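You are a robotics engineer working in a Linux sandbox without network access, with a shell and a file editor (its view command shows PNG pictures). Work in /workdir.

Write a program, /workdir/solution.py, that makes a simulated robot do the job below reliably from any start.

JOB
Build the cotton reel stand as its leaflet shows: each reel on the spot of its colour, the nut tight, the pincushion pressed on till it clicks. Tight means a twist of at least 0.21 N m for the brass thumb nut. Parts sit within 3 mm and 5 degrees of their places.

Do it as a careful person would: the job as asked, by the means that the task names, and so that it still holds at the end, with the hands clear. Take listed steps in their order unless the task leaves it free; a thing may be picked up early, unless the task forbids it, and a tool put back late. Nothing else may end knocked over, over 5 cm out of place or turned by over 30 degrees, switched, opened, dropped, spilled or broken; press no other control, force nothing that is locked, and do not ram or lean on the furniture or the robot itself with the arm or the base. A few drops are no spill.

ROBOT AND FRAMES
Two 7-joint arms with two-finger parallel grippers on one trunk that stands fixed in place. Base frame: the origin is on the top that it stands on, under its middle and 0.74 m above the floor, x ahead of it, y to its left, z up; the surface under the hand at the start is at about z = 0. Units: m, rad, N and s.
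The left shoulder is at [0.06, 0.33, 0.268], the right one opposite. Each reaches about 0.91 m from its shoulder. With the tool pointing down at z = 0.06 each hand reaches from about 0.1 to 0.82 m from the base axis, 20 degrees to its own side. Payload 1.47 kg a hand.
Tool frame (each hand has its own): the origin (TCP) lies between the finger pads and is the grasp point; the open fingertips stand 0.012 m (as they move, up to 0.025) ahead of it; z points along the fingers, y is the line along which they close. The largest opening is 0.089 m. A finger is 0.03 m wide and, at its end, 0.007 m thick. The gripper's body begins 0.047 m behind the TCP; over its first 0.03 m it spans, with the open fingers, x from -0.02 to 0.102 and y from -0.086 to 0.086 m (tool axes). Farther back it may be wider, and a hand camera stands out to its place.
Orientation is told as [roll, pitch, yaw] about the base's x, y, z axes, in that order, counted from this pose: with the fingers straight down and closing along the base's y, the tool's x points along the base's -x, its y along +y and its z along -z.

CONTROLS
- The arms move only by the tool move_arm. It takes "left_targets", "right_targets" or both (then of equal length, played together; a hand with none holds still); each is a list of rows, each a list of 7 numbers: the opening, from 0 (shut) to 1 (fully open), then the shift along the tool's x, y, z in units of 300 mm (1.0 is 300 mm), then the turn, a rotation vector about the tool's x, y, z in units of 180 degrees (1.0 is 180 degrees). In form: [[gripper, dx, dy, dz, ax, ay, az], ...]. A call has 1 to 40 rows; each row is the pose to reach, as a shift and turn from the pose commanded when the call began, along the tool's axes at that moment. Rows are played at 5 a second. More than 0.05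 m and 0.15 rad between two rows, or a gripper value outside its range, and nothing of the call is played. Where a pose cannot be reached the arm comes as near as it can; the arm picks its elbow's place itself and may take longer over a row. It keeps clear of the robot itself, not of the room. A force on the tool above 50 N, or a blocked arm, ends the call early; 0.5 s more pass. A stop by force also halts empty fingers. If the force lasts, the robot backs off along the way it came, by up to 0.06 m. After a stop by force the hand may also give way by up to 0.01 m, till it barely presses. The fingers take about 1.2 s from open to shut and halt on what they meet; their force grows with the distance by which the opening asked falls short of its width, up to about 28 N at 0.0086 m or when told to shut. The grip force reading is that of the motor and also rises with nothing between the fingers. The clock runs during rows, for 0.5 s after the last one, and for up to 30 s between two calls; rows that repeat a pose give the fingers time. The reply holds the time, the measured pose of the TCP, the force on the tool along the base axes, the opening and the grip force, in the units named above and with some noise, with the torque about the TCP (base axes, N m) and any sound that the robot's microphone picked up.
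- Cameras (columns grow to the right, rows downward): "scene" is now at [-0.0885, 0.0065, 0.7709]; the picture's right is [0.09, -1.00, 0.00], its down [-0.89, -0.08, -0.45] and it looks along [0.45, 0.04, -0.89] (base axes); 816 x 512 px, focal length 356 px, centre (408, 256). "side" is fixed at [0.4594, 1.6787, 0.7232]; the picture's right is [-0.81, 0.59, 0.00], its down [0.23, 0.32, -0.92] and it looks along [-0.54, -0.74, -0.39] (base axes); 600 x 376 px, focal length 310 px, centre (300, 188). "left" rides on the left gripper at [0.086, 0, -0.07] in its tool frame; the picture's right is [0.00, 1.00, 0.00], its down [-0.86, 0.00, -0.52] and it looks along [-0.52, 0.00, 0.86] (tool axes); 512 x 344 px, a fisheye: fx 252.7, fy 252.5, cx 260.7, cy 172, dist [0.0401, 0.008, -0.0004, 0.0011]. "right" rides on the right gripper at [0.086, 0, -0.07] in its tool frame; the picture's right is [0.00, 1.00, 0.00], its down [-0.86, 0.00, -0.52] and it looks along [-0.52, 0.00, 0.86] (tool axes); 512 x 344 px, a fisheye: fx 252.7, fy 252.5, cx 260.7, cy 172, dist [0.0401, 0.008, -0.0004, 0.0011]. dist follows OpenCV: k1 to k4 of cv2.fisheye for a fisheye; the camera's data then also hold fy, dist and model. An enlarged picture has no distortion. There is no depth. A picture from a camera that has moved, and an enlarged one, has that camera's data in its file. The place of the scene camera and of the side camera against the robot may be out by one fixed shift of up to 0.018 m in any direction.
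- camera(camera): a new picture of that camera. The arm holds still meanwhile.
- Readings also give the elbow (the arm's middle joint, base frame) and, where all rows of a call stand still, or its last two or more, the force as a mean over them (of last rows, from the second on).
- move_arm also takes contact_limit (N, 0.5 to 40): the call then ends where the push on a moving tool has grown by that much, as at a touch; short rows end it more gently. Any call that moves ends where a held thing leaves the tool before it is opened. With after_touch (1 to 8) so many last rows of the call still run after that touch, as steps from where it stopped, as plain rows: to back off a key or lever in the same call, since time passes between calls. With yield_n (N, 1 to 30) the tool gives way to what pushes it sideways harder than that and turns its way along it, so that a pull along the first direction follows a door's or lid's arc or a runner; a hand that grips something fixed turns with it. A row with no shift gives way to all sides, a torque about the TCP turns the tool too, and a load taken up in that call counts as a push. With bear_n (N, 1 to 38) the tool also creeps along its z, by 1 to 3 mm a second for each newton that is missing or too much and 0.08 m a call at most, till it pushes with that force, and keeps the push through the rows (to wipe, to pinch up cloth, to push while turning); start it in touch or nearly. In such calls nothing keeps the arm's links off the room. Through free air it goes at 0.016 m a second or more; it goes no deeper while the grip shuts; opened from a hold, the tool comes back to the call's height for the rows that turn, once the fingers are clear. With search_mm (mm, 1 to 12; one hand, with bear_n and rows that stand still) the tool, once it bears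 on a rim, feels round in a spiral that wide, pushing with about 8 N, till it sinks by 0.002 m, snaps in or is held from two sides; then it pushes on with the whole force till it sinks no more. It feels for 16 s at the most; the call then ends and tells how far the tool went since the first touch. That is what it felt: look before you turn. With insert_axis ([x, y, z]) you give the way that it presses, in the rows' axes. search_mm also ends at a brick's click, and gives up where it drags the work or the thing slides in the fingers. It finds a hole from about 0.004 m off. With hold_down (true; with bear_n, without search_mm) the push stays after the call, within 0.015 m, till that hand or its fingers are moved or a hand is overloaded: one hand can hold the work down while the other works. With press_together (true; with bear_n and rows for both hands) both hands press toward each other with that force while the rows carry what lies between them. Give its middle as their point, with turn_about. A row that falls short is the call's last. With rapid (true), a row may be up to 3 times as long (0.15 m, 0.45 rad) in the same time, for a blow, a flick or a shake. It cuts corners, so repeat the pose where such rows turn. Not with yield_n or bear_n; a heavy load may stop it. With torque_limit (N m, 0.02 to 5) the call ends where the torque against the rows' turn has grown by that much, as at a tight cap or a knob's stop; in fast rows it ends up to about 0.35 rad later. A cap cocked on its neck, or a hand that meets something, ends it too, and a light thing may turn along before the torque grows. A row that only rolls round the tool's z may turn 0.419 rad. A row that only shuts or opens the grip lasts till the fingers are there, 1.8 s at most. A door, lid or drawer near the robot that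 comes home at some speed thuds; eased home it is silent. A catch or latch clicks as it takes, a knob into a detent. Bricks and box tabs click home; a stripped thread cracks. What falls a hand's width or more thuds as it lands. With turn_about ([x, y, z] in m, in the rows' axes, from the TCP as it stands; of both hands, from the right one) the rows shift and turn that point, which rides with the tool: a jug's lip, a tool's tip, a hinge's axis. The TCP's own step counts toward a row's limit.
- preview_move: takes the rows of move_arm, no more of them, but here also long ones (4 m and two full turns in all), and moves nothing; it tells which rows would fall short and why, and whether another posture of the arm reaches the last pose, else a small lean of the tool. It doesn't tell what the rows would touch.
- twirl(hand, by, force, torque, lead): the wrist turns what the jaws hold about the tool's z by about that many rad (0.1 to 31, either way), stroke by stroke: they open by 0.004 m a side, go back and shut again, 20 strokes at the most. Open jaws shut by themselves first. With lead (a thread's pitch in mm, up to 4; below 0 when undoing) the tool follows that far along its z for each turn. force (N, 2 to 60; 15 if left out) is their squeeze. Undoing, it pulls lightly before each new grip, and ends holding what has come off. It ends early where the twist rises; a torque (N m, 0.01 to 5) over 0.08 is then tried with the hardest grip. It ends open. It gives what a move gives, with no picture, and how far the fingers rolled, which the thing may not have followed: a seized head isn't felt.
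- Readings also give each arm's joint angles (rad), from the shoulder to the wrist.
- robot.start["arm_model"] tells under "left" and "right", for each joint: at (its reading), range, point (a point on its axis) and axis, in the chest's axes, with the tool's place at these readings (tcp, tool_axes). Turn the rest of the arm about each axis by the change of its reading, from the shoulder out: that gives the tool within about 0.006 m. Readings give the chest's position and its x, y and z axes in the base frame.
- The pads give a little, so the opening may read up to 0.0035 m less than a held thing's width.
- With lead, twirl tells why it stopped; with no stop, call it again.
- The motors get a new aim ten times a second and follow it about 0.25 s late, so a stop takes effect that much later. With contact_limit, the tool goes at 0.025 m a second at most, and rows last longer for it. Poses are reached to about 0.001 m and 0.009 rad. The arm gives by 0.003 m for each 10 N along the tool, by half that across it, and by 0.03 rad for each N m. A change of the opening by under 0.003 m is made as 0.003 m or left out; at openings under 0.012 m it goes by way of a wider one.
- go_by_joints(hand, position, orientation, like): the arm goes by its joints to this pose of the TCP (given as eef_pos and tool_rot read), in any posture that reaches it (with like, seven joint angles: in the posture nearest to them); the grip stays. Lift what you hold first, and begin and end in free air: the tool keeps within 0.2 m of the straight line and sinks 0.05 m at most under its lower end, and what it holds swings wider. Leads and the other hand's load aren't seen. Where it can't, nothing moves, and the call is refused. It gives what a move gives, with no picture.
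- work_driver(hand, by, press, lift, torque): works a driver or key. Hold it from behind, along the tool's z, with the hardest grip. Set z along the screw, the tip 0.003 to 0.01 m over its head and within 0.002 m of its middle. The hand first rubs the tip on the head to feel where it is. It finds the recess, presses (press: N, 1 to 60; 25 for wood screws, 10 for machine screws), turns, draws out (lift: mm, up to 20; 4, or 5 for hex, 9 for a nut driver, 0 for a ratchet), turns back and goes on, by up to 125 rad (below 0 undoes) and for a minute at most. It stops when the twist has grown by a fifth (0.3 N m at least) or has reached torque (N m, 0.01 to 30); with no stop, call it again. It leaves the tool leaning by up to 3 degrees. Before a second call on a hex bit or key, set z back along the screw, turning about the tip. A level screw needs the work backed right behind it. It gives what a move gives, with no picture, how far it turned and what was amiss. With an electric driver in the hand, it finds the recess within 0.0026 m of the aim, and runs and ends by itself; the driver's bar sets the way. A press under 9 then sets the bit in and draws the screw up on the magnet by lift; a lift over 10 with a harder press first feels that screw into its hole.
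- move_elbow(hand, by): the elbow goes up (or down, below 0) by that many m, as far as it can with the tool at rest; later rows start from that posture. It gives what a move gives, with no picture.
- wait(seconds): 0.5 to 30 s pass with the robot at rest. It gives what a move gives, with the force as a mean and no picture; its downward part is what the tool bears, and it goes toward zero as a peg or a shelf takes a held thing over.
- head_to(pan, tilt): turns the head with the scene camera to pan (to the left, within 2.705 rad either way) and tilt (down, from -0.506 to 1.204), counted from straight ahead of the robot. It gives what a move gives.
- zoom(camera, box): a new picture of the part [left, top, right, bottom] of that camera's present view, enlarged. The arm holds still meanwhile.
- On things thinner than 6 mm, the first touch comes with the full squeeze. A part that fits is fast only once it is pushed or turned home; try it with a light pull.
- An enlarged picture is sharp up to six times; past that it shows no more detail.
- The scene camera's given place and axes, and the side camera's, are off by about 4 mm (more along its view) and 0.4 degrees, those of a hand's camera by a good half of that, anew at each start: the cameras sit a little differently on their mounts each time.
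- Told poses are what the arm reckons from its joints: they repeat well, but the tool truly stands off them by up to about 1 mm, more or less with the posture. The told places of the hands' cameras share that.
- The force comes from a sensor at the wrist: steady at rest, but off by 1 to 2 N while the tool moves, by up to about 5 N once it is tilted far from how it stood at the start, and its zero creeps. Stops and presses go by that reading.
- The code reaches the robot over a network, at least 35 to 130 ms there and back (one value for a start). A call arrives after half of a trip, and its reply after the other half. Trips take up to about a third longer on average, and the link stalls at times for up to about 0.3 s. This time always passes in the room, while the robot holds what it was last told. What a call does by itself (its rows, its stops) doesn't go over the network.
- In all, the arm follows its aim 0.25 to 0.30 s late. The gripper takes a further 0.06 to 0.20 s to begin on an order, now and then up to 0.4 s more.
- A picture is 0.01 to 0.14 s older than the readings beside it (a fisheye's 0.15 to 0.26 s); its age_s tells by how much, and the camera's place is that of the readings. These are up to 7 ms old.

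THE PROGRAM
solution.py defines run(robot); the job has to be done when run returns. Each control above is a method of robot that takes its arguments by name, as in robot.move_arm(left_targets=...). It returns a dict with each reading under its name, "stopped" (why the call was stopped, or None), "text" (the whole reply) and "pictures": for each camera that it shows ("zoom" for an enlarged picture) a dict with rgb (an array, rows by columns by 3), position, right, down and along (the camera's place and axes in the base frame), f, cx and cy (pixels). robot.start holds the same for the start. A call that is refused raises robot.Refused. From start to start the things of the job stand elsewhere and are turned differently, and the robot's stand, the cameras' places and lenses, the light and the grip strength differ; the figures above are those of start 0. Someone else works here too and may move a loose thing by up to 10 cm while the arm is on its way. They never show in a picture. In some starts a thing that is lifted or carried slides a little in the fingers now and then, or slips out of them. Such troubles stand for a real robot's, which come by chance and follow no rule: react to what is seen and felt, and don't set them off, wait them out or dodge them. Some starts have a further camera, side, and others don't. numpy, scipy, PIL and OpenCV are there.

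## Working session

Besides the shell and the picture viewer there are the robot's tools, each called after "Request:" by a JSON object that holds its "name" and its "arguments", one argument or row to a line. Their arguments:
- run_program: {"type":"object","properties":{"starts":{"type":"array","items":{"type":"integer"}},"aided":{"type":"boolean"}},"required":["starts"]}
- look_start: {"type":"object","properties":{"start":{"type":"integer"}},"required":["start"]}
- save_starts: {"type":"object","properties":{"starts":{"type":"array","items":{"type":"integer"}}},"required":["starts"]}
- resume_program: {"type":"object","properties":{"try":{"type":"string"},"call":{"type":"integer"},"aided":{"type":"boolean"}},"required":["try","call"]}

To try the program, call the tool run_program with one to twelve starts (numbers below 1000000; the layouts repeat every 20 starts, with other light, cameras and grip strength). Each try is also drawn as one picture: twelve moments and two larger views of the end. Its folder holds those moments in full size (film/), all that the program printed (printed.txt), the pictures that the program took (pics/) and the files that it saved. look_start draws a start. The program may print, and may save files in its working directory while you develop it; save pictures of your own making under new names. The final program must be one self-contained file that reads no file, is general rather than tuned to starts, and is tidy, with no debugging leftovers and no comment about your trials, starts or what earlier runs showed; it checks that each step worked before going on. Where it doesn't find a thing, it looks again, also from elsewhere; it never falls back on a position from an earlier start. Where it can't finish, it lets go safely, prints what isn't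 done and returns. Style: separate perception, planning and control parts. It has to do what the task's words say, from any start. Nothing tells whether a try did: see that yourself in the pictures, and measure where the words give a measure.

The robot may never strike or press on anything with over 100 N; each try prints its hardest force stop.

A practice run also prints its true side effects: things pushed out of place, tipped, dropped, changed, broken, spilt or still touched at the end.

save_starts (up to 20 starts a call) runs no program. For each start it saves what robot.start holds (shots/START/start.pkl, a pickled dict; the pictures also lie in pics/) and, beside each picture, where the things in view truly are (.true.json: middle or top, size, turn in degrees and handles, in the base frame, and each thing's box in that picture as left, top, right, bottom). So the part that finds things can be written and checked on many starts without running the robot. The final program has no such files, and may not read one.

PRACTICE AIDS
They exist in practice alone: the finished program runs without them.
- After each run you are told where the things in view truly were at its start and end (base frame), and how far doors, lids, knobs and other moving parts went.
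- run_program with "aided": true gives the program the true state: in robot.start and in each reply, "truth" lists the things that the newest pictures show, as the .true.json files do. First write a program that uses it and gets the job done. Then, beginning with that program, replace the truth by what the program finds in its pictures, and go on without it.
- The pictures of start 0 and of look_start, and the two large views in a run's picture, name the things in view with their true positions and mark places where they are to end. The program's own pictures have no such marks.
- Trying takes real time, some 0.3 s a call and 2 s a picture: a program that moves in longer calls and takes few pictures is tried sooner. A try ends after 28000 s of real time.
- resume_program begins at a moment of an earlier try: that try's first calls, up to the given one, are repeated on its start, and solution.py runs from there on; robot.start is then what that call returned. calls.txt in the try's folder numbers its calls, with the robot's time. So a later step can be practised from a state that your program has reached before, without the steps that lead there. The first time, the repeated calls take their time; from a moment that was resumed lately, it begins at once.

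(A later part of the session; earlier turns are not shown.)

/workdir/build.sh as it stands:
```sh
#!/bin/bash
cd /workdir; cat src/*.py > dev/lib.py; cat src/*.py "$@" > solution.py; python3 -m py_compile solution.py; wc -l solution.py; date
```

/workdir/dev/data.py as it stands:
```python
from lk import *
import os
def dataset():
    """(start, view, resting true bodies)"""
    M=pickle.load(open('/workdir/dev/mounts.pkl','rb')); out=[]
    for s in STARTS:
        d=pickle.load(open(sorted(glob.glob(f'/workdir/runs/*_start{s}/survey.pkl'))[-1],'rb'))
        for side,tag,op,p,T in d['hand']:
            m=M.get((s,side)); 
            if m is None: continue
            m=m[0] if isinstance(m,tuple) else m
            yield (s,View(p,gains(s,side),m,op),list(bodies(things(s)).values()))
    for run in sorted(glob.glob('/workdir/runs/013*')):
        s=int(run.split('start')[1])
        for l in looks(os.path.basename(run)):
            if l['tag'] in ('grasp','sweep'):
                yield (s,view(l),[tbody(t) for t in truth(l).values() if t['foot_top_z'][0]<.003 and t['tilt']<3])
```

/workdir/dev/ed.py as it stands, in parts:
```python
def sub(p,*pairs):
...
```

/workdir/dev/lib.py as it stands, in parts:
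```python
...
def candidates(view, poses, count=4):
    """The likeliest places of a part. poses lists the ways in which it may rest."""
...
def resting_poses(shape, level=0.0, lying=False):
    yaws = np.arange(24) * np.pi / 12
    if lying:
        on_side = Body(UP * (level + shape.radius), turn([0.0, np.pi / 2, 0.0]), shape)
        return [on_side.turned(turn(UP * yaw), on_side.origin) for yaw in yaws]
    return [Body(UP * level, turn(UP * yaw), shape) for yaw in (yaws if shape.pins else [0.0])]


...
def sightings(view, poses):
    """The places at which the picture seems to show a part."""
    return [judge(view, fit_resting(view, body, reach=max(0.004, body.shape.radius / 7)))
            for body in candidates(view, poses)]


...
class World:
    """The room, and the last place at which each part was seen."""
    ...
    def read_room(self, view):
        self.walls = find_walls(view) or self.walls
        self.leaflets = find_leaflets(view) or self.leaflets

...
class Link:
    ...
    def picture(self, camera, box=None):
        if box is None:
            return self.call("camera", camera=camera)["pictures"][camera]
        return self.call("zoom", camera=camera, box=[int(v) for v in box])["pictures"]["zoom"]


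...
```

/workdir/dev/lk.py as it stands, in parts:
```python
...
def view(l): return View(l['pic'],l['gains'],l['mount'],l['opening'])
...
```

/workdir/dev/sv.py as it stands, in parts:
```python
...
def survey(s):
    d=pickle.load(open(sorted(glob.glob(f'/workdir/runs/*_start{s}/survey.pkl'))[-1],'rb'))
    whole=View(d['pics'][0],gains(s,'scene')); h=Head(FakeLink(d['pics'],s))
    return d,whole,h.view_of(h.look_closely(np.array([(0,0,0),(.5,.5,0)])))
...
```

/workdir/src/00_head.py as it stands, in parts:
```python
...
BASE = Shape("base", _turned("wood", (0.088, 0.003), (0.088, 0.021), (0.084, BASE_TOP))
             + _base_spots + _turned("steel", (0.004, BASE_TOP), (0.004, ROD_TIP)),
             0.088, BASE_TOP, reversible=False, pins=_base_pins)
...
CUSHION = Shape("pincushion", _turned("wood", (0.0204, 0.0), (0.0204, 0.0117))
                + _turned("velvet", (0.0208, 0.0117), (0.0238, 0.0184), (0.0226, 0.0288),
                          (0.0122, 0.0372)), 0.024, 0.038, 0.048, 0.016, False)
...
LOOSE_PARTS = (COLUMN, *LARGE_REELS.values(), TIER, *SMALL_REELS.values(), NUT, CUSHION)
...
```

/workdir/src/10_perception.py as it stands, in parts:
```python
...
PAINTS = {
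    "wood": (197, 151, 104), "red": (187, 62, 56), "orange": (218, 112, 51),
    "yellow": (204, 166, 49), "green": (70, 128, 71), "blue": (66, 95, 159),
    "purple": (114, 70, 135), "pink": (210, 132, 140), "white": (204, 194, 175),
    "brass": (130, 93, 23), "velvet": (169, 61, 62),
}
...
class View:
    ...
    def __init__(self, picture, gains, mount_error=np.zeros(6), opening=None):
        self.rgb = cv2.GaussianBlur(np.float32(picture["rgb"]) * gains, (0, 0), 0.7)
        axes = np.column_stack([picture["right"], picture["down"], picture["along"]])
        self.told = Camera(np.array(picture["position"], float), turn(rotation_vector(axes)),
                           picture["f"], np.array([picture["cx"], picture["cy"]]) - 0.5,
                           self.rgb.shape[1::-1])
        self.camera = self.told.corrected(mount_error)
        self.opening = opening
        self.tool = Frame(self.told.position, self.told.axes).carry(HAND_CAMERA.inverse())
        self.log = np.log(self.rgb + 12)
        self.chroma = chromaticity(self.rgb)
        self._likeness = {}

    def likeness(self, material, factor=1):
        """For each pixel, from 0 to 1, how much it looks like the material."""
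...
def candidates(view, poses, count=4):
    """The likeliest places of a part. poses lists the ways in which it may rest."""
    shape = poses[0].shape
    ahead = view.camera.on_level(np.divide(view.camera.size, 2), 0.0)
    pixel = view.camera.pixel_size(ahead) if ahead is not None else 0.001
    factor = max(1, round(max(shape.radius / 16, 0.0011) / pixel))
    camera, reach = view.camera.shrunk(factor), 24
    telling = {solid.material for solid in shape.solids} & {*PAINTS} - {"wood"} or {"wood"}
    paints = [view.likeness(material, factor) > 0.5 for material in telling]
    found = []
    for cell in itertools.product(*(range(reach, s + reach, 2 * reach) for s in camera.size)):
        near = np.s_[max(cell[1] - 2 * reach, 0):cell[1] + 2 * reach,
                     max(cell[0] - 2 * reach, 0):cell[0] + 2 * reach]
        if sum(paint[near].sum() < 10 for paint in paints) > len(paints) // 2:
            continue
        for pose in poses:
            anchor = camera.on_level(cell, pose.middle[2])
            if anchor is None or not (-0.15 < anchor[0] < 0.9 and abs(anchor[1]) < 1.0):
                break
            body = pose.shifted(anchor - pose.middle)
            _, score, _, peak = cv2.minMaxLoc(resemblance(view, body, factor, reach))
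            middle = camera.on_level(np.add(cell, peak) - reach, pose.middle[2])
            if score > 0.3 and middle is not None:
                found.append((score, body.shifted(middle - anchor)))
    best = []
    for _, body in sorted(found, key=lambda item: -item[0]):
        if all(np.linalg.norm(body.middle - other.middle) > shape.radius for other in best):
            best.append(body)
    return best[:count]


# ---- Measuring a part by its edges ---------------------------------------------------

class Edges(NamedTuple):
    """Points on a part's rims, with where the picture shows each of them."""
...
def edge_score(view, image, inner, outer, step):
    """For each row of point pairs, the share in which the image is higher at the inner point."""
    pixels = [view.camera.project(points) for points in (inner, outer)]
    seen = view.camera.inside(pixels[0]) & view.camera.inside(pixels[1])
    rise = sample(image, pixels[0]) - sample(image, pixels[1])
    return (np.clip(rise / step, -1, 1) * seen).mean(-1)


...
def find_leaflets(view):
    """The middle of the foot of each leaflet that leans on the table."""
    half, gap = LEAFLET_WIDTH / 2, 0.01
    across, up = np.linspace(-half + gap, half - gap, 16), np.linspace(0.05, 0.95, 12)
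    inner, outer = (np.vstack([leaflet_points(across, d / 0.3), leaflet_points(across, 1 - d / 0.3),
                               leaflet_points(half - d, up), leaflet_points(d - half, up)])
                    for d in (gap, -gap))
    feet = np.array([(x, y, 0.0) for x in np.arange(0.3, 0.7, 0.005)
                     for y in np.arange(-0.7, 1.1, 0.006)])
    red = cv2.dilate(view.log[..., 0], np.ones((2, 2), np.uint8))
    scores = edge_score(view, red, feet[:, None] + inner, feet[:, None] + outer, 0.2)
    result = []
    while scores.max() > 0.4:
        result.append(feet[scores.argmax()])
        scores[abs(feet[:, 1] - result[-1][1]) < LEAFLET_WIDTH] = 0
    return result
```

```bash
cd /workdir && cat dev/t_mem.py dev/sv.py dev/log.py dev/ed.py dev/lk.py; cat dev/t_feas.py; sed -n 150,170p src/20_planning.py
```

```text
from sv import *
import resource,time
def m(t): print(t,resource.getrusage(resource.RUSAGE_SELF).ru_maxrss//1024,'MB',round(time.process_time(),1),'s')
m('import')
d,whole,v=survey(19); m('survey')
W=World(); W.read_room(whole); m('room')
W.read_table(v); m('table'); print(len(W.parts),v.rgb.shape,{k:x.dtype for k,x in v._likeness.items()}.values().__repr__()[:80])
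from lib import *
import pickle,glob
from layouts import things
np.set_printoptions(precision=4,suppress=True,linewidth=200)
from functools import lru_cache
from types import SimpleNamespace
@lru_cache(None)
def start(s): return pickle.load(open(f'/workdir/shots/{s}/start.pkl','rb'))
@lru_cache(None)
def gains(s,cam): return white_balance(start(s)['pictures'][cam]['rgb'])
class FakeLink:
    def __init__(s,pics,st): s.pics=list(pics); s.robot=SimpleNamespace(start=start(st))
    def picture(s,*a): return s.pics.pop(0)
def survey(s):
    d=pickle.load(open(sorted(glob.glob(f'/workdir/runs/*_start{s}/survey.pkl'))[-1],'rb'))
    whole=View(d['pics'][0],gains(s,'scene')); h=Head(FakeLink(d['pics'],s))
    return d,whole,h.view_of(h.look_closely(np.array([(0,0,0),(.5,.5,0)])))
if __name__=='__main__':
    from mont import mont
    mont([survey(s)[2].rgb[...,::-1].astype(np.uint8) for s in (0,1,10,19)],'/tmp/m.png',2,1000)
NAMES={'reel stand base':BASE,'turned column':COLUMN,'upper tier':TIER,'brass thumb nut':NUT,'pincushion':CUSHION,**{f'{c} cotton reel':s for c,s in LARGE_REELS.items()},**{f'small {c} cotton reel':s for c,s in SMALL_REELS.items()}}
def bodies(T): return {NAMES[n].name:Body(np.array([*t['centre'][:2],0.]),turn(UP*np.radians(t['yaw'])),NAMES[n]) for n,t in T.items() if n in NAMES}
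STARTS=(1,2,3,4,5,10,11,15,16,19)
SHAPES={s.name:s for s in (BASE,*LOOSE_PARTS)}
def overlay(v,body,k=4,border=12,in_front=(),edges=True):
    c,sz=frame_round(v.camera,body,border); m=sz.max(); c=c+(sz-m)//2
    im=cv2.warpAffine(np.clip(v.rgb[...,::-1],0,255).astype(np.uint8),np.float32([[k,0,-k*c[0]+(k-1)/2],[0,k,-k*c[1]+(k-1)/2]]),(int(m*k),int(m*k)),flags=cv2.INTER_CUBIC)
    if edges:
        for u in visible_rims(v,body,in_front)[1]: cv2.circle(im,tuple(np.int32(((u-c)*k+(k-1)/2)*16)),16,(0,255,0),-1,shift=4)
    return im
def handpics(s):
    d=pickle.load(open(sorted(glob.glob(f'/workdir/runs/*_start{s}/survey.pkl'))[-1],'rb'))
    return [(side,tag,View(p,gains(s,side),opening=op),bodies(T)) for side,tag,op,p,T in d['hand']]

SHOTS=list(range(20))+list(range(100,120))
def pinhole(p,f=260,size=(640,440)):
    K=np.array([[p['f'],0,p['cx']-.5],[0,p['fy'],p['cy']-.5],[0,0,1]]); P=np.array([[f,0,size[0]/2-.5],[0,f,size[1]/2-.5],[0,0,1.]])
    m1,m2=cv2.fisheye.initUndistortRectifyMap(K,np.array(p['dist'],float),np.eye(3),P,size,cv2.CV_32FC1)
    return dict(p,rgb=cv2.remap(p['rgb'],m1,m2,cv2.INTER_CUBIC),f=f,cx=size[0]/2,cy=size[1]/2)
def shot_view(s,cam):
    p=start(s)['pictures'][cam]
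    if cam=='scene': return View(p,gains(s,cam))
    return View(pinhole(p),gains(s,cam),opening=.0888)


# ---- development logging (never part of the final file)
import pickle, time, traceback, sys
np.set_printoptions(precision=4, suppress=True, linewidth=200)
_LOG = []; _L = {}
def _note(*a):
    _L['f'].write(f"[{_L['n']:3d} {_L['link'].readings['time_s']:6.1f}] " + ' '.join(str(round(float(x), 4)) if isinstance(x, (float, np.floating)) else str(x) for x in a) + '\n'); _L['f'].flush()
def _mm(v): return np.round(np.asarray(v) * 1000, 1).tolist()
def _wrap(cls, name, after=None, before=None):
    orig = getattr(cls, name)
    def f(*a, **k):
        if before: before(*a, **k)
        r = orig(*a, **k)
        if after: after(r, *a, **k)
        return r
    setattr(cls, name, f)
class _G:
    def __getattr__(s, k): return globals()[k]
    def __setattr__(s, k, v): globals()[k] = v
def _after_call(r, link, control, **k):
    _L['n'] += 1
    t = r if isinstance(r, str) else r['text']
    if control == 'preview_move':
        if 'every' not in t: _note('PREVIEW', t[:200])
        return
    extra = [l for l in t.split('\n') if not l.startswith(('left_', 'right_', 'time_s', 'chest', 'head ')) and l.strip()]
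    if control in ('move_arm', 'twirl', 'go_by_joints') and (r['stopped'] or 'heard' in t or 'search_mm' in k or control == 'twirl'):
        side = k.get('hand') or ('left' if 'left_targets' in k else 'right')
        _note('  *', control, {a: b for a, b in k.items() if 'targets' not in a and a not in ('like', 'position', 'orientation')}, r[side + '_eef_pos'], 'F', r[side + '_force'], 'open', r[side + '_opening'], ' | '.join(extra)[:420])
    if control in ('camera', 'zoom'):
        _L['pic'] = r['pictures'][k['camera'] if control == 'camera' else 'zoom']; _L['truth'] = r.get('truth')
_wrap(Link, 'call', _after_call)
def _state(job):
    w = job.world; B = lambda b: b and (b.shape.name, b.origin, b.axes)
    return dict(parts=[B(b) for b in w.parts.values()], mounted=[s.name for s in w.mounted], held=[B(a.held) for a in job.arms], walls=w.walls, leaflets=w.leaflets, clutter=w.clutter,
                joints=[a.posture.joints for a in job.arms])
def _after_look(v, arm, pts):
    pic = dict(_L['pic'])
    _LOG.append(dict(n=_L['n'], tag=sys._getframe(2).f_code.co_name, side=arm.side, pic=pic, gains=arm.gains, mount=arm.mount_error, opening=arm.opening, truth=_L['truth'], state=_state(_L['job'])))
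_wrap(Arm, 'look', _after_look)
_wrap(Job, 'mount', before=lambda j, s: _note('== mount', s.name))
_wrap(Job, 'move_aside', before=lambda j, s: _note('== aside', s.name))
_wrap(Job, 'search', before=lambda j, s: _note('== search', s.name))
_wrap(Job, 'sweep', before=lambda j, s: _note('== sweep', s.name))
_wrap(Job, 'look_round', lambda r, j: _note('shift', _mm(j.head.shift), 'walls', j.world.walls))
_wrap(_G(), 'calibrate', lambda r, v, f: _note('calib', len(v), _mm(r[0]), 'base', r[1].origin, round(np.degrees(r[1].yaw), 1), 'miss', _mm(r[2])))
_wrap(Job, 'grasp', before=lambda j, a, e, p: _note('grasp', a.side, 'tilt', round(-np.arcsin(p.axes[2, 0]), 2), 'yaw', round(np.degrees(p.yaw)), e.origin))
def _after_fit(r, view, *a, **k):
    who = sys._getframe(2).f_code.co_name
    if who in ('measure_between_fingers', 'track', 'line_up', 'confirm'):
        b0 = view.tool.carry(a[0]) if who == 'line_up' else a[0]
        d = r.body.origin - b0.origin
        _note('   ', who[:7], r.body.shape.name[:8], 'sup', round(r.support, 2), 'n', len(r.edges.local) if r.edges else 0, 'd', _mm(d @ view.tool.axes if who[0] in 'ml' else d), 'rot', np.round(np.degrees(rotation_vector(r.body.axes @ b0.axes.T)), 1).tolist())
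for _n in ('fit_resting', 'fit_held', 'fit_on_pin'): _wrap(_G(), _n, _after_fit)
_wrap(_G(), 'judge', lambda r, *a, **k: _note('    judge', round(r.score, 2)) if k.get('alone') is False else None)
_mi = Mishap.__init__
def _minit(s, m): _mi(s, m); _note('!! MISHAP', m)
Mishap.__init__ = _minit
_ji = Job.__init__
def _jinit(s, robot): _ji(s, robot); _L.update(job=s, link=s.link, n=0, f=open('trace.txt', 'w'))
Job.__init__ = _jinit
_run = run
def run(robot):
    try:
        _run(robot)
    except Exception:
        _note(traceback.format_exc()); print(traceback.format_exc()[-300:])
    finally:
        _note('end cpu', round(time.process_time()))
        pickle.dump(_LOG, open('looks.pkl', 'wb'))
def sub(p,*pairs):
    p='/workdir/src/'+p
    s=open(p).read()
    for a,b in pairs:
        if isinstance(a,tuple):
            assert s.count(a[0])==1,(p,a,s.count(a[0]))
            i=s.index(a[0]); j=s.index(a[1],i) if a[1] else len(s); s=s[:i]+b+s[j:]
        else:
            assert s.count(a)==1,(p,a,s.count(a))
            s=s.replace(a,b)
    open(p,'w').write(s)
from sv import *
from mont import mont
def looks(run):
    L=pickle.load(open(glob.glob(f'/workdir/runs/{run}/looks.pkl')[0],'rb'))
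    for l in L:
        if 'gains' not in l: l['gains']=gains(int(run.split('start')[1]),l['side'])
    return L
def view(l): return View(l['pic'],l['gains'],l['mount'],l['opening'])
def B(t): return t and Body(t[1],t[2],SHAPES[t[0]])
def world(l):
    s=l['state']; W=World(); W.walls,W.leaflets,W.clutter=s['walls'],s['leaflets'],s['clutter']
    W.parts={SHAPES[t[0]]:B(t) for t in s['parts']}; W.mounted={SHAPES[n] for n in s['mounted']}
    return W
def held(l): return B(l['state']['held'][l['side']=='right'])
def truth(l): return {NAMES[t['name']]:t for t in l['truth'] if t['name'] in NAMES}
def tbody(t): 
    sh=NAMES[t['name']]; return Body(np.array([*t['centre'][:2],t['foot_top_z'][0]]),turn(UP*np.radians(t['yaw'])),sh)
def bgr(l): return np.ascontiguousarray(l['pic']['rgb'][...,::-1])
def at(L,n): return next(l for l in L if l['n']==n)
from sv import *
import sys,time,os
def world_of(s):
    st=pickle.load(open(f'../shots/{s}/start.pkl','rb')); v=View(st['pictures']['scene']); T=things(s)
    W=World(); W.read_room(v)
    if 'reel stand leaflet' in T:
        c=T['reel stand leaflet']['centre']; W.leaflets=[np.array([c[0]-.0965,c[1],0])]+[l for l in W.leaflets if abs(l[1]-c[1])>.3]
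    if os.path.exists(f'clutter{s}.pkl'): W.clutter=pickle.load(open(f'clutter{s}.pkl','rb'))
    elif 'red peg' in T:
        x,y,_=T['red peg']['centre']; W.clutter=np.array([(x-a,y+b,.015,.125) for a in (0,.045) for b in (0,.06)]+[(x-a,y+b,.02,.035) for a in np.arange(0,.13,.02) for b in (0,.03,.06)])
    for b in bodies(T).values(): W.note(b)
    return st,W
def parked(st,W):
    ch={k:Chain(st['arm_model'][k],st['chest position']) for k in ('left','right')}
    po={k:ch[k].posture(np.array(st[k+'_joint angles'])) for k in ch}
    for k,o in (('left','right'),('right','left')):
      for args in ((-.35,.55),(.7,.48)):
        P=Planner(ch[k],Obstacles.of(W,ch[k],po[o]),.08)
        po[k]=P.level_elbow(po[k]) or po[k]
        w=next(P.ways(po[k],po[k].tool,rest_poses(ch[k],*args)),None)
        if w is None: print('no rest',k,args); continue
        po[k]=P.level_elbow(w.posture) or w.posture
    return ch,po
if __name__=='__main__':
  for s in map(int,sys.argv[1:]):
    st,W=world_of(s); ch,po=parked(st,W); out=[]; t0=time.time()
    for shape in LOOSE_PARTS:
        plans={k:plan_fetch(ch[k],Obstacles.of(W,ch[k],po[o],shape),po[k],W.parts[shape],lambda h:seatings(h,W.seat(shape))) for k,o in (('left','right'),('right','left'))}
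        ok={k:p for k,p in plans.items() if p}
        name=shape.name.replace(' reel','').replace('small ','s').replace('upper ','').replace('thumb ','')[:3]
        if ok:
            k=min(ok,key=lambda k:ok[k].cost); p=ok[k]; tilt=np.arcsin(p.target.axes[2,0])
            out.append(f"{name}:{k[0].upper() if len(ok)==2 else k[0]}{p.cost:.1f}"+(f"/t{tilt:.1f}" if abs(tilt)>.01 else ''))
        else:
            rel=[k[0] for k,o in (('left','right'),('right','left')) for ob in [Obstacles.of(W,ch[k],po[o],shape)] if plan_fetch(ch[k],ob,po[k],W.parts[shape],lambda h:set_downs(h,W,ob,ch.values()))]
            out.append(f"{name}:RELAY{rel}")
        W.note(W.seat(shape)); W.mounted.add(shape)
    print(s,' '.join(out),round(time.time()-t0),flush=True)
            near = posts[np.all((posts[:, :2] + posts[:, 2:3] > low[:2])
                                & (posts[:, :2] - posts[:, 2:3] < high[:2]), axis=1)
                         & (posts[:, 3] > low[2])]
            if len(near):
                lower = points[:, 2] <= max(near[:, 3].max() + far, points[:, 2].min())
                distances = post_distances(near, points[lower],
                                           np.broadcast_to(radii, lower.shape)[lower])
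                result.append(distances if posts is self.things else [distances.min()])
        return np.concatenate(result)

    def to_fixtures(self, points, radii=0.0):
        """The distance to the walls and the robot, less what is uncertain about each."""
        ahead, right = self.walls
        to_walls = np.minimum(ahead - points[:, 0], points[:, 1] - right) - 0.015
        to_arm = (cdist(points, self.other_arm[:, :3]) - self.other_arm[:, 3]).min(1) - 0.02
        return min((np.minimum(to_walls, to_arm) - radii).min(),
                   post_distances(self.robot_posts, points, radii).min() + 0.003)


# ---- Ways from pose to pose ----------------------------------------------------------
```

```bash
cd /workdir; free -m; nproc; df -h . | tail -1
```

```text
               total        used        free      shared  buff/cache   available
Mem:            3984         339        3482          13         387        3644
Swap:              0           0           0
2
/dev/vda        252G  3.1G   79G   4% /
```

```bash
cd /workdir/dev && cat > e7.py <<'EOF'
from ed import sub
sub('10_perception.py',
(('''    telling = {solid.material''','''        for pose in poses:
            anchor'''),
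'''    materials = {solid.material for solid in shape.solids} & {*PAINTS, "black"}
    if shape is CUSHION:
        materials.remove("wood")                # it is hidden from above
    paints = [view.likeness(material, factor) > 0.5 for material in materials]
    found = []
    for cell in itertools.product(*(range(reach, s + reach, 2 * reach) for s in camera.size)):
        near = np.s_[max(cell[1] - 2 * reach, 0):cell[1] + 2 * reach,
                     max(cell[0] - 2 * reach, 0):cell[0] + 2 * reach]
        if sum(np.count_nonzero(paint[near]) < 6 for paint in paints) > len(paints) // 3:
            continue
'''),
(('''    best = []
    for _, body in sorted(found''','''

# ---- Measuring a part by its edges'''),
'''    best = []
    for _, body in sorted(found, key=lambda item: -item[0]):
        if len(best) < count and all(np.linalg.norm(body.middle - other.middle) > shape.radius
                                     for other in best):
            best.append(body)
    return best
'''),
('''    scores = edge_score(view, red, feet[:, None] + inner, feet[:, None] + outer, 0.2)
''','''    scores = np.concatenate([edge_score(view, red, some + inner, some + outer, 0.2)
                             for some in np.array_split(feet[:, None], 20)])
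'''),
('''        self.rgb = cv2.GaussianBlur(np.float32(picture["rgb"]) * gains, (0, 0), 0.7)
''','''        self.rgb = cv2.GaussianBlur(np.float32(picture["rgb"]) * gains, (0, 0), 0.7)
'''),
)
EOF
python3 e7.py && cd .. && ./build.sh dev/log.py && cd dev && python3 t_mem.py && cat t_det2.py | head -40
```

```text
2176 solution.py
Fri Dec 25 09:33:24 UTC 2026
import 90 MB 0.8 s
survey 285 MB 1.4 s
room 285 MB 1.6 s
table 434 MB 22.9 s
14 (1280, 2040, 3) dict_values([dtype('float32'), dtype('float32'), dtype('float32'), dtype('float3
from data import *
import sys,itertools
def items(kind):
    if kind=='data': yield from dataset()
    else:
        for s in SHOTS:
            for c in ('left','right'): yield s,shot_view(s,c),list(bodies(things(s%20)).values())
R=[]; ims=[]
for k,(s,v,Bs) in enumerate(items(sys.argv[1])):
    if k%int(sys.argv[2]): continue
    for shape in LOOSE_PARTS:
        tr=[b for b in Bs if b.shape is shape]
        S=sightings(v,resting_poses(shape))
        good=[x.score for x in S if tr and np.linalg.norm(x.body.origin-tr[0].origin)<.015]
        bad=[x for x in S if not tr or np.linalg.norm(x.body.origin-tr[0].origin)>=.03]
        vis=None
        if tr and v.camera.inside(v.camera.project(tr[0].rim_points()),3).all():
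            a=(render(v.camera,tr[0])>1).sum(); e=v.camera.position
            b=(render(v.camera,tr[0],[o for o in Bs if o is not tr[0] and np.linalg.norm(o.origin-e)<np.linalg.norm(tr[0].origin-e)],v.finger_corners())>1).sum()
            if b>.9*a and v.camera.pixel_size(tr[0].middle)<.0016: vis=max(good,default=0)
        R.append((k,s,shape.name,vis,0,max([x.score for x in bad],default=0)))
        if vis is not None and vis<.62 and len(ims)<40:
            im=cv2.resize(overlay(v,tr[0],4,14,edges=False),(200,200)); cv2.putText(im,f'{s} {k} {shape.name[:9]} {vis:.2f}',(2,14),0,.45,(0,255,0)); ims.append(im)
for sh in LOOSE_PARTS:
    sc=np.array([x[3] for x in R if x[2]==sh.name and x[3] is not None])
    print(f'{sh.name:18s}',len(sc),np.percentile(sc,[0,5,25,50]).round(2),'false',np.sort([x[5] for x in R if x[2]==sh.name])[-3:].round(2))
if ims: mont(ims,f'/tmp/m_{sys.argv[1]}.png',8,200)
```

```bash
cd /workdir/dev && cat > t_prof2.py <<'EOF'
from sv import *
import time
d,whole,v=survey(19)
W=World(); W.read_room(whole)
for sh in (BASE,*LOOSE_PARTS):
    t=time.process_time(); c=candidates(v,resting_poses(sh)); t1=time.process_time(); S=sightings(v,resting_poses(sh)); t2=time.process_time()
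    print(sh.name,round(t1-t,1),round(t2-t1-(t1-t),1),[round(s.score,2) for s in S])
EOF
python3 t_prof2.py
```

```text
base 1.8 -0.9 [0.97]
column 3.0 0.0 [0.97, 0.61, 0.55, 0.56]
red reel 0.7 0.2 [0.85, 0.29, 0.32, 0.31]
orange reel 0.9 0.2 [0.84, 0.32, 0.31, 0.35]
yellow reel 0.3 0.2 [0.84, 0.48, 0.31, 0.17]
green reel 0.2 0.2 [0.82, 0.3, 0.31, 0.24]
blue reel 0.2 0.2 [0.77, 0.27, 0.2, 0.14]
purple reel 0.2 0.1 [0.84, 0.34]
upper tier 10.9 -0.4 [0.96, 0.38, 0.32, 0.35]
small white reel 2.4 0.2 [0.9, 0.58, 0.54, 0.59]
small black reel 1.7 0.2 [0.88, 0.41, 0.41, 0.41]
small pink reel 0.8 0.2 [0.86, 0.25, 0.23, 0.25]
thumb nut 0.3 -0.0 [0.96, 0.6, 0.57, 0.55]
pincushion 1.3 0.0 [0.88, 0.43, 0.39, 0.42]
```

```bash
cd /workdir/dev && sed -i "s/v=View(st\['pictures'\]\['scene'\])/v=shot_view(s,'scene')/" t_feas.py && (timeout 560 python3 t_det2.py data 4 > /tmp/det.txt 2>&1 &) ; timeout 560 python3 t_feas.py $(seq 0 19); cat /tmp/det.txt
```

```text
0 col:l3.1/t0.3 red:L1.6 ora:R1.8 yel:L2.6/t0.3 gre:L1.3 blu:L1.3 pur:L3.1/t0.3 tie:R2.2 swh:R1.7 sbl:L1.7 spi:R2.1 nut:L1.9 pin:R1.2 65
1 col:R2.3 red:R1.6 ora:R1.9 yel:R1.7 gre:R1.8 blu:L1.7 pur:R2.6/t0.3 tie:R3.0/t0.3 swh:RELAY['r'] sbl:R3.2/t0.3 spi:r3.9/t0.6 nut:R1.3 pin:r1.1 59
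2 col:L2.1 red:L1.5 ora:l4.3/t-0.6 yel:l3.3/t0.6 gre:L2.4/t0.3 blu:R1.5 pur:L3.6/t0.6 tie:R2.3 swh:R1.8 sbl:L1.7 spi:r4.0/t0.6 nut:R1.5 pin:R1.3 56
3 col:l3.6/t0.6 red:L1.6 ora:R1.7 yel:l2.7/t0.3 gre:L1.4 blu:L1.5 pur:L2.9/t0.3 tie:R2.2 swh:R3.0/t0.3 sbl:RELAY[] spi:L1.7 nut:R2.4/t0.3 pin:R1.3 55
4 col:R3.2/t0.3 red:L1.8 ora:R1.5 yel:L1.7 gre:l3.6/t0.6 blu:R1.5 pur:R1.6 tie:R2.2 swh:r3.8/t0.3 sbl:R3.0/t0.3 spi:R1.6 nut:r1.4 pin:R1.2 48
5 col:L2.9/t0.3 red:l3.4/t0.6 ora:L1.6 yel:L1.3 gre:L1.5 blu:L1.4 pur:L1.6 tie:R2.3 swh:R1.8 sbl:L1.6 spi:r3.4/t0.3 nut:R1.5 pin:R1.2 34
6 col:L2.2 red:L2.6/t0.3 ora:L1.4 yel:L1.4 gre:L1.3 blu:L3.7/t0.6 pur:L3.2/t0.3 tie:R2.2 swh:R1.7 sbl:L1.7 spi:r1.7 nut:L1.5 pin:R2.2/t0.3 49
7 col:L2.1 red:L1.5 ora:L1.6 yel:L1.4 gre:L1.4 blu:L1.2 pur:L1.9 tie:R2.4 swh:r4.0/t0.6 sbl:R1.9 spi:R3.2/t0.3 nut:R1.6 pin:R1.3 23
8 col:L2.1 red:L1.4 ora:L1.6 yel:L2.8/t0.3 gre:L1.6 blu:r2.8/t0.3 pur:L1.8 tie:R2.4 swh:R1.7 sbl:R1.7 spi:L1.7 nut:R1.4 pin:R2.3/t0.3 50
9 col:L2.1 red:R1.5 ora:L1.5 yel:L2.5/t0.3 gre:L1.4 blu:R1.6 pur:L1.6 tie:R2.4 swh:R1.8 sbl:L1.7 spi:L2.2 nut:L1.5 pin:R1.4 22
10 col:R2.3 red:r2.9/t0.3 ora:r1.7 yel:R1.6 gre:R1.2 blu:R3.1/t0.3 pur:r4.9/t0.9 tie:r2.1 swh:r3.8/t0.6 sbl:r1.9 spi:r2.1 nut:r1.3 pin:r1.4 23
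11 col:L2.3 red:L1.6 ora:R1.5 yel:R1.4 gre:L1.8 blu:L1.6 pur:L1.7 tie:R2.3 swh:L2.0 sbl:L2.1 spi:r4.0/t0.6 nut:r3.1/t0.6 pin:R2.2/t0.3 21
column             1 [0.97 0.97 0.97 0.97] false [0.58 0.59 0.63]
red reel           3 [0.88 0.88 0.88 0.88] false [0.36 0.45 0.6 ]
orange reel        1 [0.95 0.95 0.95 0.95] false [0.41 0.42 0.51]
yellow reel        3 [0.9  0.9  0.92 0.94] false [0.35 0.47 0.54]
green reel         3 [0.83 0.83 0.85 0.88] false [0.29 0.33 0.37]
blue reel          4 [0.62 0.66 0.79 0.84] false [0.42 0.46 0.51]
purple reel        2 [0.81 0.81 0.82 0.83] false [0.41 0.42 0.44]
upper tier         5 [0.   0.18 0.92 0.97] false [0.53 0.54 0.65]
small white reel   4 [0.87 0.88 0.88 0.89] false [0.61 0.62 0.68]
small black reel   3 [0.8  0.81 0.86 0.93] false [0.61 0.61 0.67]
small pink reel    3 [0.67 0.69 0.76 0.85] false [0.43 0.56 0.59]
thumb nut          6 [0.86 0.87 0.89 0.89] false [0.63 0.67 0.72]
pincushion         2 [0.86 0.86 0.86 0.87] false [0.53 0.53 0.53]
```

Request:
{"name": "run_program", "arguments": {
  "starts": [0,3,8,10,11],
  "aided": true
}}

```text
start 0: the program ran to its end; ended at 202 s after 100 calls; force stops 0; side effects: none; picture: runs/019_start0/film.png
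truly, at the start (base frame, m): reel stand base middle [0.328, 0.01, 0.09], turned -90.0 degrees; red cotton reel middle [0.538, 0.308, 0.023], turned 118.0 degrees; orange cotton reel middle [0.239, 0.161, 0.023], turned 82.0 degrees; yellow cotton reel middle [0.178, 0.149, 0.023], turned -92.0 degrees; green cotton reel middle [0.433, 0.262, 0.023], turned -12.0 degrees; blue cotton reel middle [0.399, 0.34, 0.023], turned 106.0 degrees; purple cotton reel middle [0.205, 0.218, 0.023], turned 113.0 degrees; small white cotton reel middle [0.252, -0.148, 0.016], turned 126.0 degrees; small black cotton reel middle [0.317, 0.144, 0.016], turned -45.0 degrees; small pink cotton reel middle [0.308, -0.111, 0.016], turned 3.0 degrees; turned column middle [0.513, 0.236, 0.04], turned 107.0 degrees; upper tier middle [0.135, -0.057, 0.022], turned -126.0 degrees; brass thumb nut middle [0.287, -0.266, 0.007], turned 40.0 degrees; pincushion middle [0.372, -0.303, 0.019], turned 131.0 degrees; reel stand leaflet middle [0.531, -0.035, 0.133], turned -90.0 degrees; red peg middle [0.408, 0.53, 0.065], turned 90.0 degrees
truly, at the end (base frame, m): reel stand base middle [0.328, 0.01, 0.09], turned -90.0 degrees; red cotton reel middle [0.328, -0.054, 0.049], turned -52.0 degrees; orange cotton reel middle [0.239, 0.161, 0.023], turned 82.0 degrees; yellow cotton reel middle [0.178, 0.149, 0.023], turned -92.0 degrees; green cotton reel middle [0.433, 0.262, 0.023], turned -12.0 degrees; blue cotton reel middle [0.399, 0.34, 0.023], turned 106.0 degrees; purple cotton reel middle [0.205, 0.218, 0.023], turned 113.0 degrees; small white cotton reel middle [0.252, -0.148, 0.016], turned 126.0 degrees; small black cotton reel middle [0.317, 0.144, 0.016], turned -45.0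 degrees; small pink cotton reel middle [0.308, -0.111, 0.016], turned 3.0 degrees; turned column middle [0.328, 0.01, 0.066], turned 103.0 degrees; upper tier middle [0.135, -0.057, 0.022], turned -126.0 degrees; brass thumb nut middle [0.287, -0.266, 0.007], turned 40.0 degrees; pincushion middle [0.372, -0.303, 0.019], turned 131.0 degrees; reel stand leaflet middle [0.531, -0.035, 0.133], turned -90.0 degrees
n_place
    body = self.inspect(arm, shape, height)
  File "solution.py", line 1983, in inspect
    for third in range(-overhead, 3):
                       ^^^^^^^^^
TypeError: The numpy boolean negative, the `-` operator, is not supported, use the `~` operator or the logical_not function instead.

start 3: the program ran to its end; ended at 206 s after 112 calls; force stops 0; side effects: none; picture: runs/019_start3/film.png
truly, at the start (base frame, m): reel stand base middle [0.375, 0.004, 0.09], turned -89.0 degrees; red cotton reel middle [0.349, 0.241, 0.023], turned -77.0 degrees; orange cotton reel middle [0.345, 0.13, 0.023], turned 90.0 degrees; yellow cotton reel middle [0.132, 0.16, 0.023], turned -129.0 degrees; green cotton reel middle [0.469, 0.305, 0.023], turned -38.0 degrees; blue cotton reel middle [0.511, 0.226, 0.023], turned 155.0 degrees; purple cotton reel middle [0.244, 0.244, 0.023], turned 26.0 degrees; small white cotton reel middle [0.27, -0.332, 0.016], turned 33.0 degrees; small black cotton reel middle [0.498, 0.043, 0.016], turned 72.0 degrees; small pink cotton reel middle [0.199, -0.04, 0.016], turned -37.0 degrees; turned column middle [0.122, 0.233, 0.04], turned -131.0 degrees; upper tier middle [0.3, -0.173, 0.022], turned -101.0 degrees; brass thumb nut middle [0.24, -0.433, 0.007], turned -163.0 degrees; pincushion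 middle [0.438, -0.383, 0.019], turned -54.0 degrees; reel stand leaflet middle [0.63, -0.069, 0.133], turned -90.0 degrees; red peg middle [0.458, 0.48, 0.065], turned 90.0 degrees
truly, at the end (base frame, m): reel stand base middle [0.375, 0.004, 0.09], turned -89.0 degrees; red cotton reel middle [0.376, -0.059, 0.049], turned 77.0 degrees; orange cotton reel middle [0.345, 0.13, 0.023], turned 90.0 degrees; yellow cotton reel middle [0.132, 0.16, 0.023], turned -129.0 degrees; green cotton reel middle [0.469, 0.305, 0.023], turned -38.0 degrees; blue cotton reel middle [0.511, 0.226, 0.023], turned 155.0 degrees; purple cotton reel middle [0.244, 0.244, 0.023], turned 26.0 degrees; small white cotton reel middle [0.27, -0.332, 0.016], turned 33.0 degrees; small black cotton reel middle [0.498, 0.043, 0.016], turned 72.0 degrees; small pink cotton reel middle [0.199, -0.04, 0.016], turned -37.0 degrees; turned column middle [0.376, 0.004, 0.066], turned -159.0 degrees; upper tier middle [0.3, -0.173, 0.022], turned -101.0 degrees; brass thumb nut middle [0.24, -0.433, 0.007], turned -163.0 degrees; pincushion middle [0.438, -0.383, 0.019], turned -54.0 degrees; reel stand leaflet middle [0.63, -0.069, 0.133], turned -90.0 degrees
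n_place
    body = self.inspect(arm, shape, height)
  File "solution.py", line 1983, in inspect
    for third in range(-overhead, 3):
                       ^^^^^^^^^
TypeError: The numpy boolean negative, the `-` operator, is not supported, use the `~` operator or the logical_not function instead.

start 8: the program ran to its end; ended at 194 s after 104 calls; force stops 0; side effects: none; picture: runs/019_start8/film.png
truly, at the start (base frame, m): reel stand base middle [0.337, -0.02, 0.09], turned -179.0 degrees; red cotton reel middle [0.403, 0.383, 0.023], turned -39.0 degrees; orange cotton reel middle [0.29, 0.15, 0.023], turned 62.0 degrees; yellow cotton reel middle [0.281, 0.352, 0.023], turned -84.0 degrees; green cotton reel middle [0.415, 0.112, 0.023], turned -40.0 degrees; blue cotton reel middle [0.194, -0.204, 0.023], turned 117.0 degrees; purple cotton reel middle [0.476, 0.085, 0.023], turned 12.0 degrees; small white cotton reel middle [0.258, -0.148, 0.016], turned -171.0 degrees; small black cotton reel middle [0.404, -0.317, 0.016], turned 61.0 degrees; small pink cotton reel middle [0.202, 0.071, 0.016], turned 138.0 degrees; turned column middle [0.483, 0.239, 0.04], turned -70.0 degrees; upper tier middle [0.422, -0.195, 0.022], turned 9.0 degrees; brass thumb nut middle [0.411, -0.374, 0.007], turned 75.0 degrees; pincushion middle [0.125, -0.122, 0.019], turned -167.0 degrees; reel stand leaflet middle [0.627, -0.04, 0.133], turned -90.0 degrees; red peg middle [0.401, 0.48, 0.065], turned 90.0 degrees
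truly, at the end (base frame, m): reel stand base middle [0.337, -0.02, 0.09], turned -179.0 degrees; red cotton reel middle [0.272, -0.023, 0.049], turned 82.0 degrees; orange cotton reel middle [0.29, 0.15, 0.023], turned 62.0 degrees; yellow cotton reel middle [0.281, 0.352, 0.023], turned -84.0 degrees; green cotton reel middle [0.415, 0.112, 0.023], turned -40.0 degrees; blue cotton reel middle [0.194, -0.204, 0.023], turned 117.0 degrees; purple cotton reel middle [0.476, 0.085, 0.023], turned 12.0 degrees; small white cotton reel middle [0.258, -0.148, 0.016], turned -171.0 degrees; small black cotton reel middle [0.404, -0.317, 0.016], turned 61.0 degrees; small pink cotton reel middle [0.202, 0.071, 0.016], turned 138.0 degrees; turned column middle [0.337, -0.02, 0.066], turned -64.0 degrees; upper tier middle [0.422, -0.195, 0.022], turned 9.0 degrees; brass thumb nut middle [0.411, -0.374, 0.007], turned 75.0 degrees; pincushion middle [0.125, -0.122, 0.019], turned -167.0 degrees; reel stand leaflet middle [0.627, -0.04, 0.133], turned -90.0 degrees
n_place
    body = self.inspect(arm, shape, height)
  File "solution.py", line 1983, in inspect
    for third in range(-overhead, 3):
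                       ^^^^^^^^^
TypeError: The numpy boolean negative, the `-` operator, is not supported, use the `~` operator or the logical_not function instead.

start 10: the program ran to its end; ended at 430 s after 196 calls; force stops 0; side effects: none; picture: runs/019_start10/film.png
truly, at the start (base frame, m): reel stand base middle [0.288, -0.318, 0.09], turned -128.0 degrees; red cotton reel middle [0.464, -0.307, 0.023], turned -142.0 degrees; orange cotton reel middle [0.482, -0.075, 0.023], turned 123.0 degrees; yellow cotton reel middle [0.339, -0.051, 0.023], turned 108.0 degrees; green cotton reel middle [0.312, -0.16, 0.023], turned 91.0 degrees; blue cotton reel middle [0.541, 0.011, 0.023], turned 162.0 degrees; purple cotton reel middle [0.246, -0.116, 0.023], turned -144.0 degrees; small white cotton reel middle [0.127, -0.46, 0.016], turned 66.0 degrees; small black cotton reel middle [0.371, -0.65, 0.016], turned -148.0 degrees; small pink cotton reel middle [0.552, -0.604, 0.016], turned 170.0 degrees; turned column middle [0.447, 0.003, 0.04], turned 44.0 degrees; upper tier middle [0.363, -0.539, 0.022], turned -138.0 degrees; brass thumb nut middle [0.246, -0.629, 0.007], turned 34.0 degrees; pincushion middle [0.475, -0.664, 0.019], turned -74.0 degrees; red peg middle [0.458, 0.23, 0.065], turned 90.0 degrees; red peg middle [0.401, 0.23, 0.065], turned 90.0 degrees
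truly, at the end (base frame, m): reel stand base middle [0.329, -0.389, 0.09], turned -127.0 degrees; red cotton reel middle [0.464, -0.307, 0.023], turned -142.0 degrees; orange cotton reel middle [0.482, -0.075, 0.023], turned 123.0 degrees; yellow cotton reel middle [0.339, -0.051, 0.023], turned 108.0 degrees; green cotton reel middle [0.312, -0.16, 0.023], turned 91.0 degrees; blue cotton reel middle [0.541, 0.011, 0.023], turned 162.0 degrees; purple cotton reel middle [0.246, -0.116, 0.023], turned -144.0 degrees; small white cotton reel middle [0.127, -0.46, 0.016], turned 66.0 degrees; small black cotton reel middle [0.371, -0.65, 0.016], turned -148.0 degrees; small pink cotton reel middle [0.552, -0.604, 0.016], turned 170.0 degrees; turned column middle [0.447, 0.003, 0.04], turned 44.0 degrees; upper tier middle [0.363, -0.539, 0.022], turned -138.0 degrees; brass thumb nut middle [0.246, -0.629, 0.007], turned 34.0 degrees; pincushion middle [0.475, -0.664, 0.019], turned -74.0 degrees; reel stand leaflet middle [0.627, -0.311, 0.133], turned -89.0 degrees
Trying again: the left hand did not see the base twice.
Trying again: the left hand did not see the base twice.
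While withdrawing: the left arm has no way to its rest.
Trying again: the left hand did not see the base twice.
Trying again: the left hand did not see the base twice.
Trying again: the left hand did not see the base twice.
Trying again: the left hand did not see the base twice.
While withdrawing: the left arm has no way to its rest.
Trying again: the left hand did not see the base twice.
While withdrawing: the left arm has no way to its rest.
While withdrawing: the left arm has no way to its rest.
Stopped because 7 attempts at one step failed. Not done: the column is not in its place; the red reel is not in its place; the orange reel is not in its place; the yellow reel is not in its place; the green reel is not in its place; the blue reel is not in its place; the purple reel is not in its place; the upper tier is not in its place; the small white reel is not in its place; the small black reel is not in its place; the small pink reel is not in its place; the thumb nut is not in its place; the pincushion is not in its place; the nut is not tight; the pincushion is not pressed on.

start 11: the program ran to its end; ended at 258 s after 140 calls; force stops 0; side effects: none; picture: runs/019_start11/film.png
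truly, at the start (base frame, m): reel stand base middle [0.378, -0.107, 0.09], turned 179.0 degrees; red cotton reel middle [0.389, 0.248, 0.023], turned 83.0 degrees; orange cotton reel middle [0.184, 0.093, 0.023], turned -168.0 degrees; yellow cotton reel middle [0.233, -0.016, 0.023], turned -142.0 degrees; green cotton reel middle [0.107, 0.065, 0.023], turned 148.0 degrees; blue cotton reel middle [0.457, 0.15, 0.023], turned -15.0 degrees; purple cotton reel middle [0.348, 0.125, 0.023], turned 50.0 degrees; small white cotton reel middle [0.213, -0.16, 0.016], turned -60.0 degrees; small black cotton reel middle [0.275, -0.231, 0.016], turned -15.0 degrees; small pink cotton reel middle [0.12, -0.219, 0.016], turned -175.0 degrees; turned column middle [0.48, 0.229, 0.04], turned 166.0 degrees; upper tier middle [0.399, -0.334, 0.022], turned -108.0 degrees; brass thumb nut middle [0.148, -0.473, 0.007], turned -65.0 degrees; pincushion middle [0.25, -0.441, 0.019], turned -68.0 degrees; reel stand leaflet middle [0.613, -0.163, 0.133], turned -92.0 degrees; red peg middle [0.458, 0.38, 0.065], turned 90.0 degrees
truly, at the end (base frame, m): reel stand base middle [0.378, -0.107, 0.09], turned 179.0 degrees; red cotton reel middle [0.313, -0.105, 0.049], turned 147.0 degrees; orange cotton reel middle [0.184, 0.093, 0.023], turned -168.0 degrees; yellow cotton reel middle [0.233, -0.016, 0.023], turned -142.0 degrees; green cotton reel middle [0.107, 0.065, 0.023], turned 148.0 degrees; blue cotton reel middle [0.457, 0.15, 0.023], turned -15.0 degrees; purple cotton reel middle [0.348, 0.125, 0.023], turned 50.0 degrees; small white cotton reel middle [0.213, -0.16, 0.016], turned -60.0 degrees; small black cotton reel middle [0.275, -0.231, 0.016], turned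 -15.0 degrees; small pink cotton reel middle [0.12, -0.219, 0.016], turned -175.0 degrees; turned column middle [0.378, -0.107, 0.066], turned 172.0 degrees; upper tier middle [0.399, -0.334, 0.022], turned -108.0 degrees; brass thumb nut middle [0.148, -0.473, 0.007], turned -65.0 degrees; pincushion middle [0.25, -0.441, 0.019], turned -68.0 degrees; reel stand leaflet middle [0.613, -0.163, 0.133], turned -92.0 degrees
Trying again: the red reel is not between the fingers.
Trying again: things round the red reel have moved.
n_place
    body = self.inspect(arm, shape, height)
  File "solution.py", line 1983, in inspect
    for third in range(-overhead, 3):
                       ^^^^^^^^^
TypeError: The numpy boolean negative, the `-` operator, is not supported, use the `~` operator or the logical_not function instead.
```

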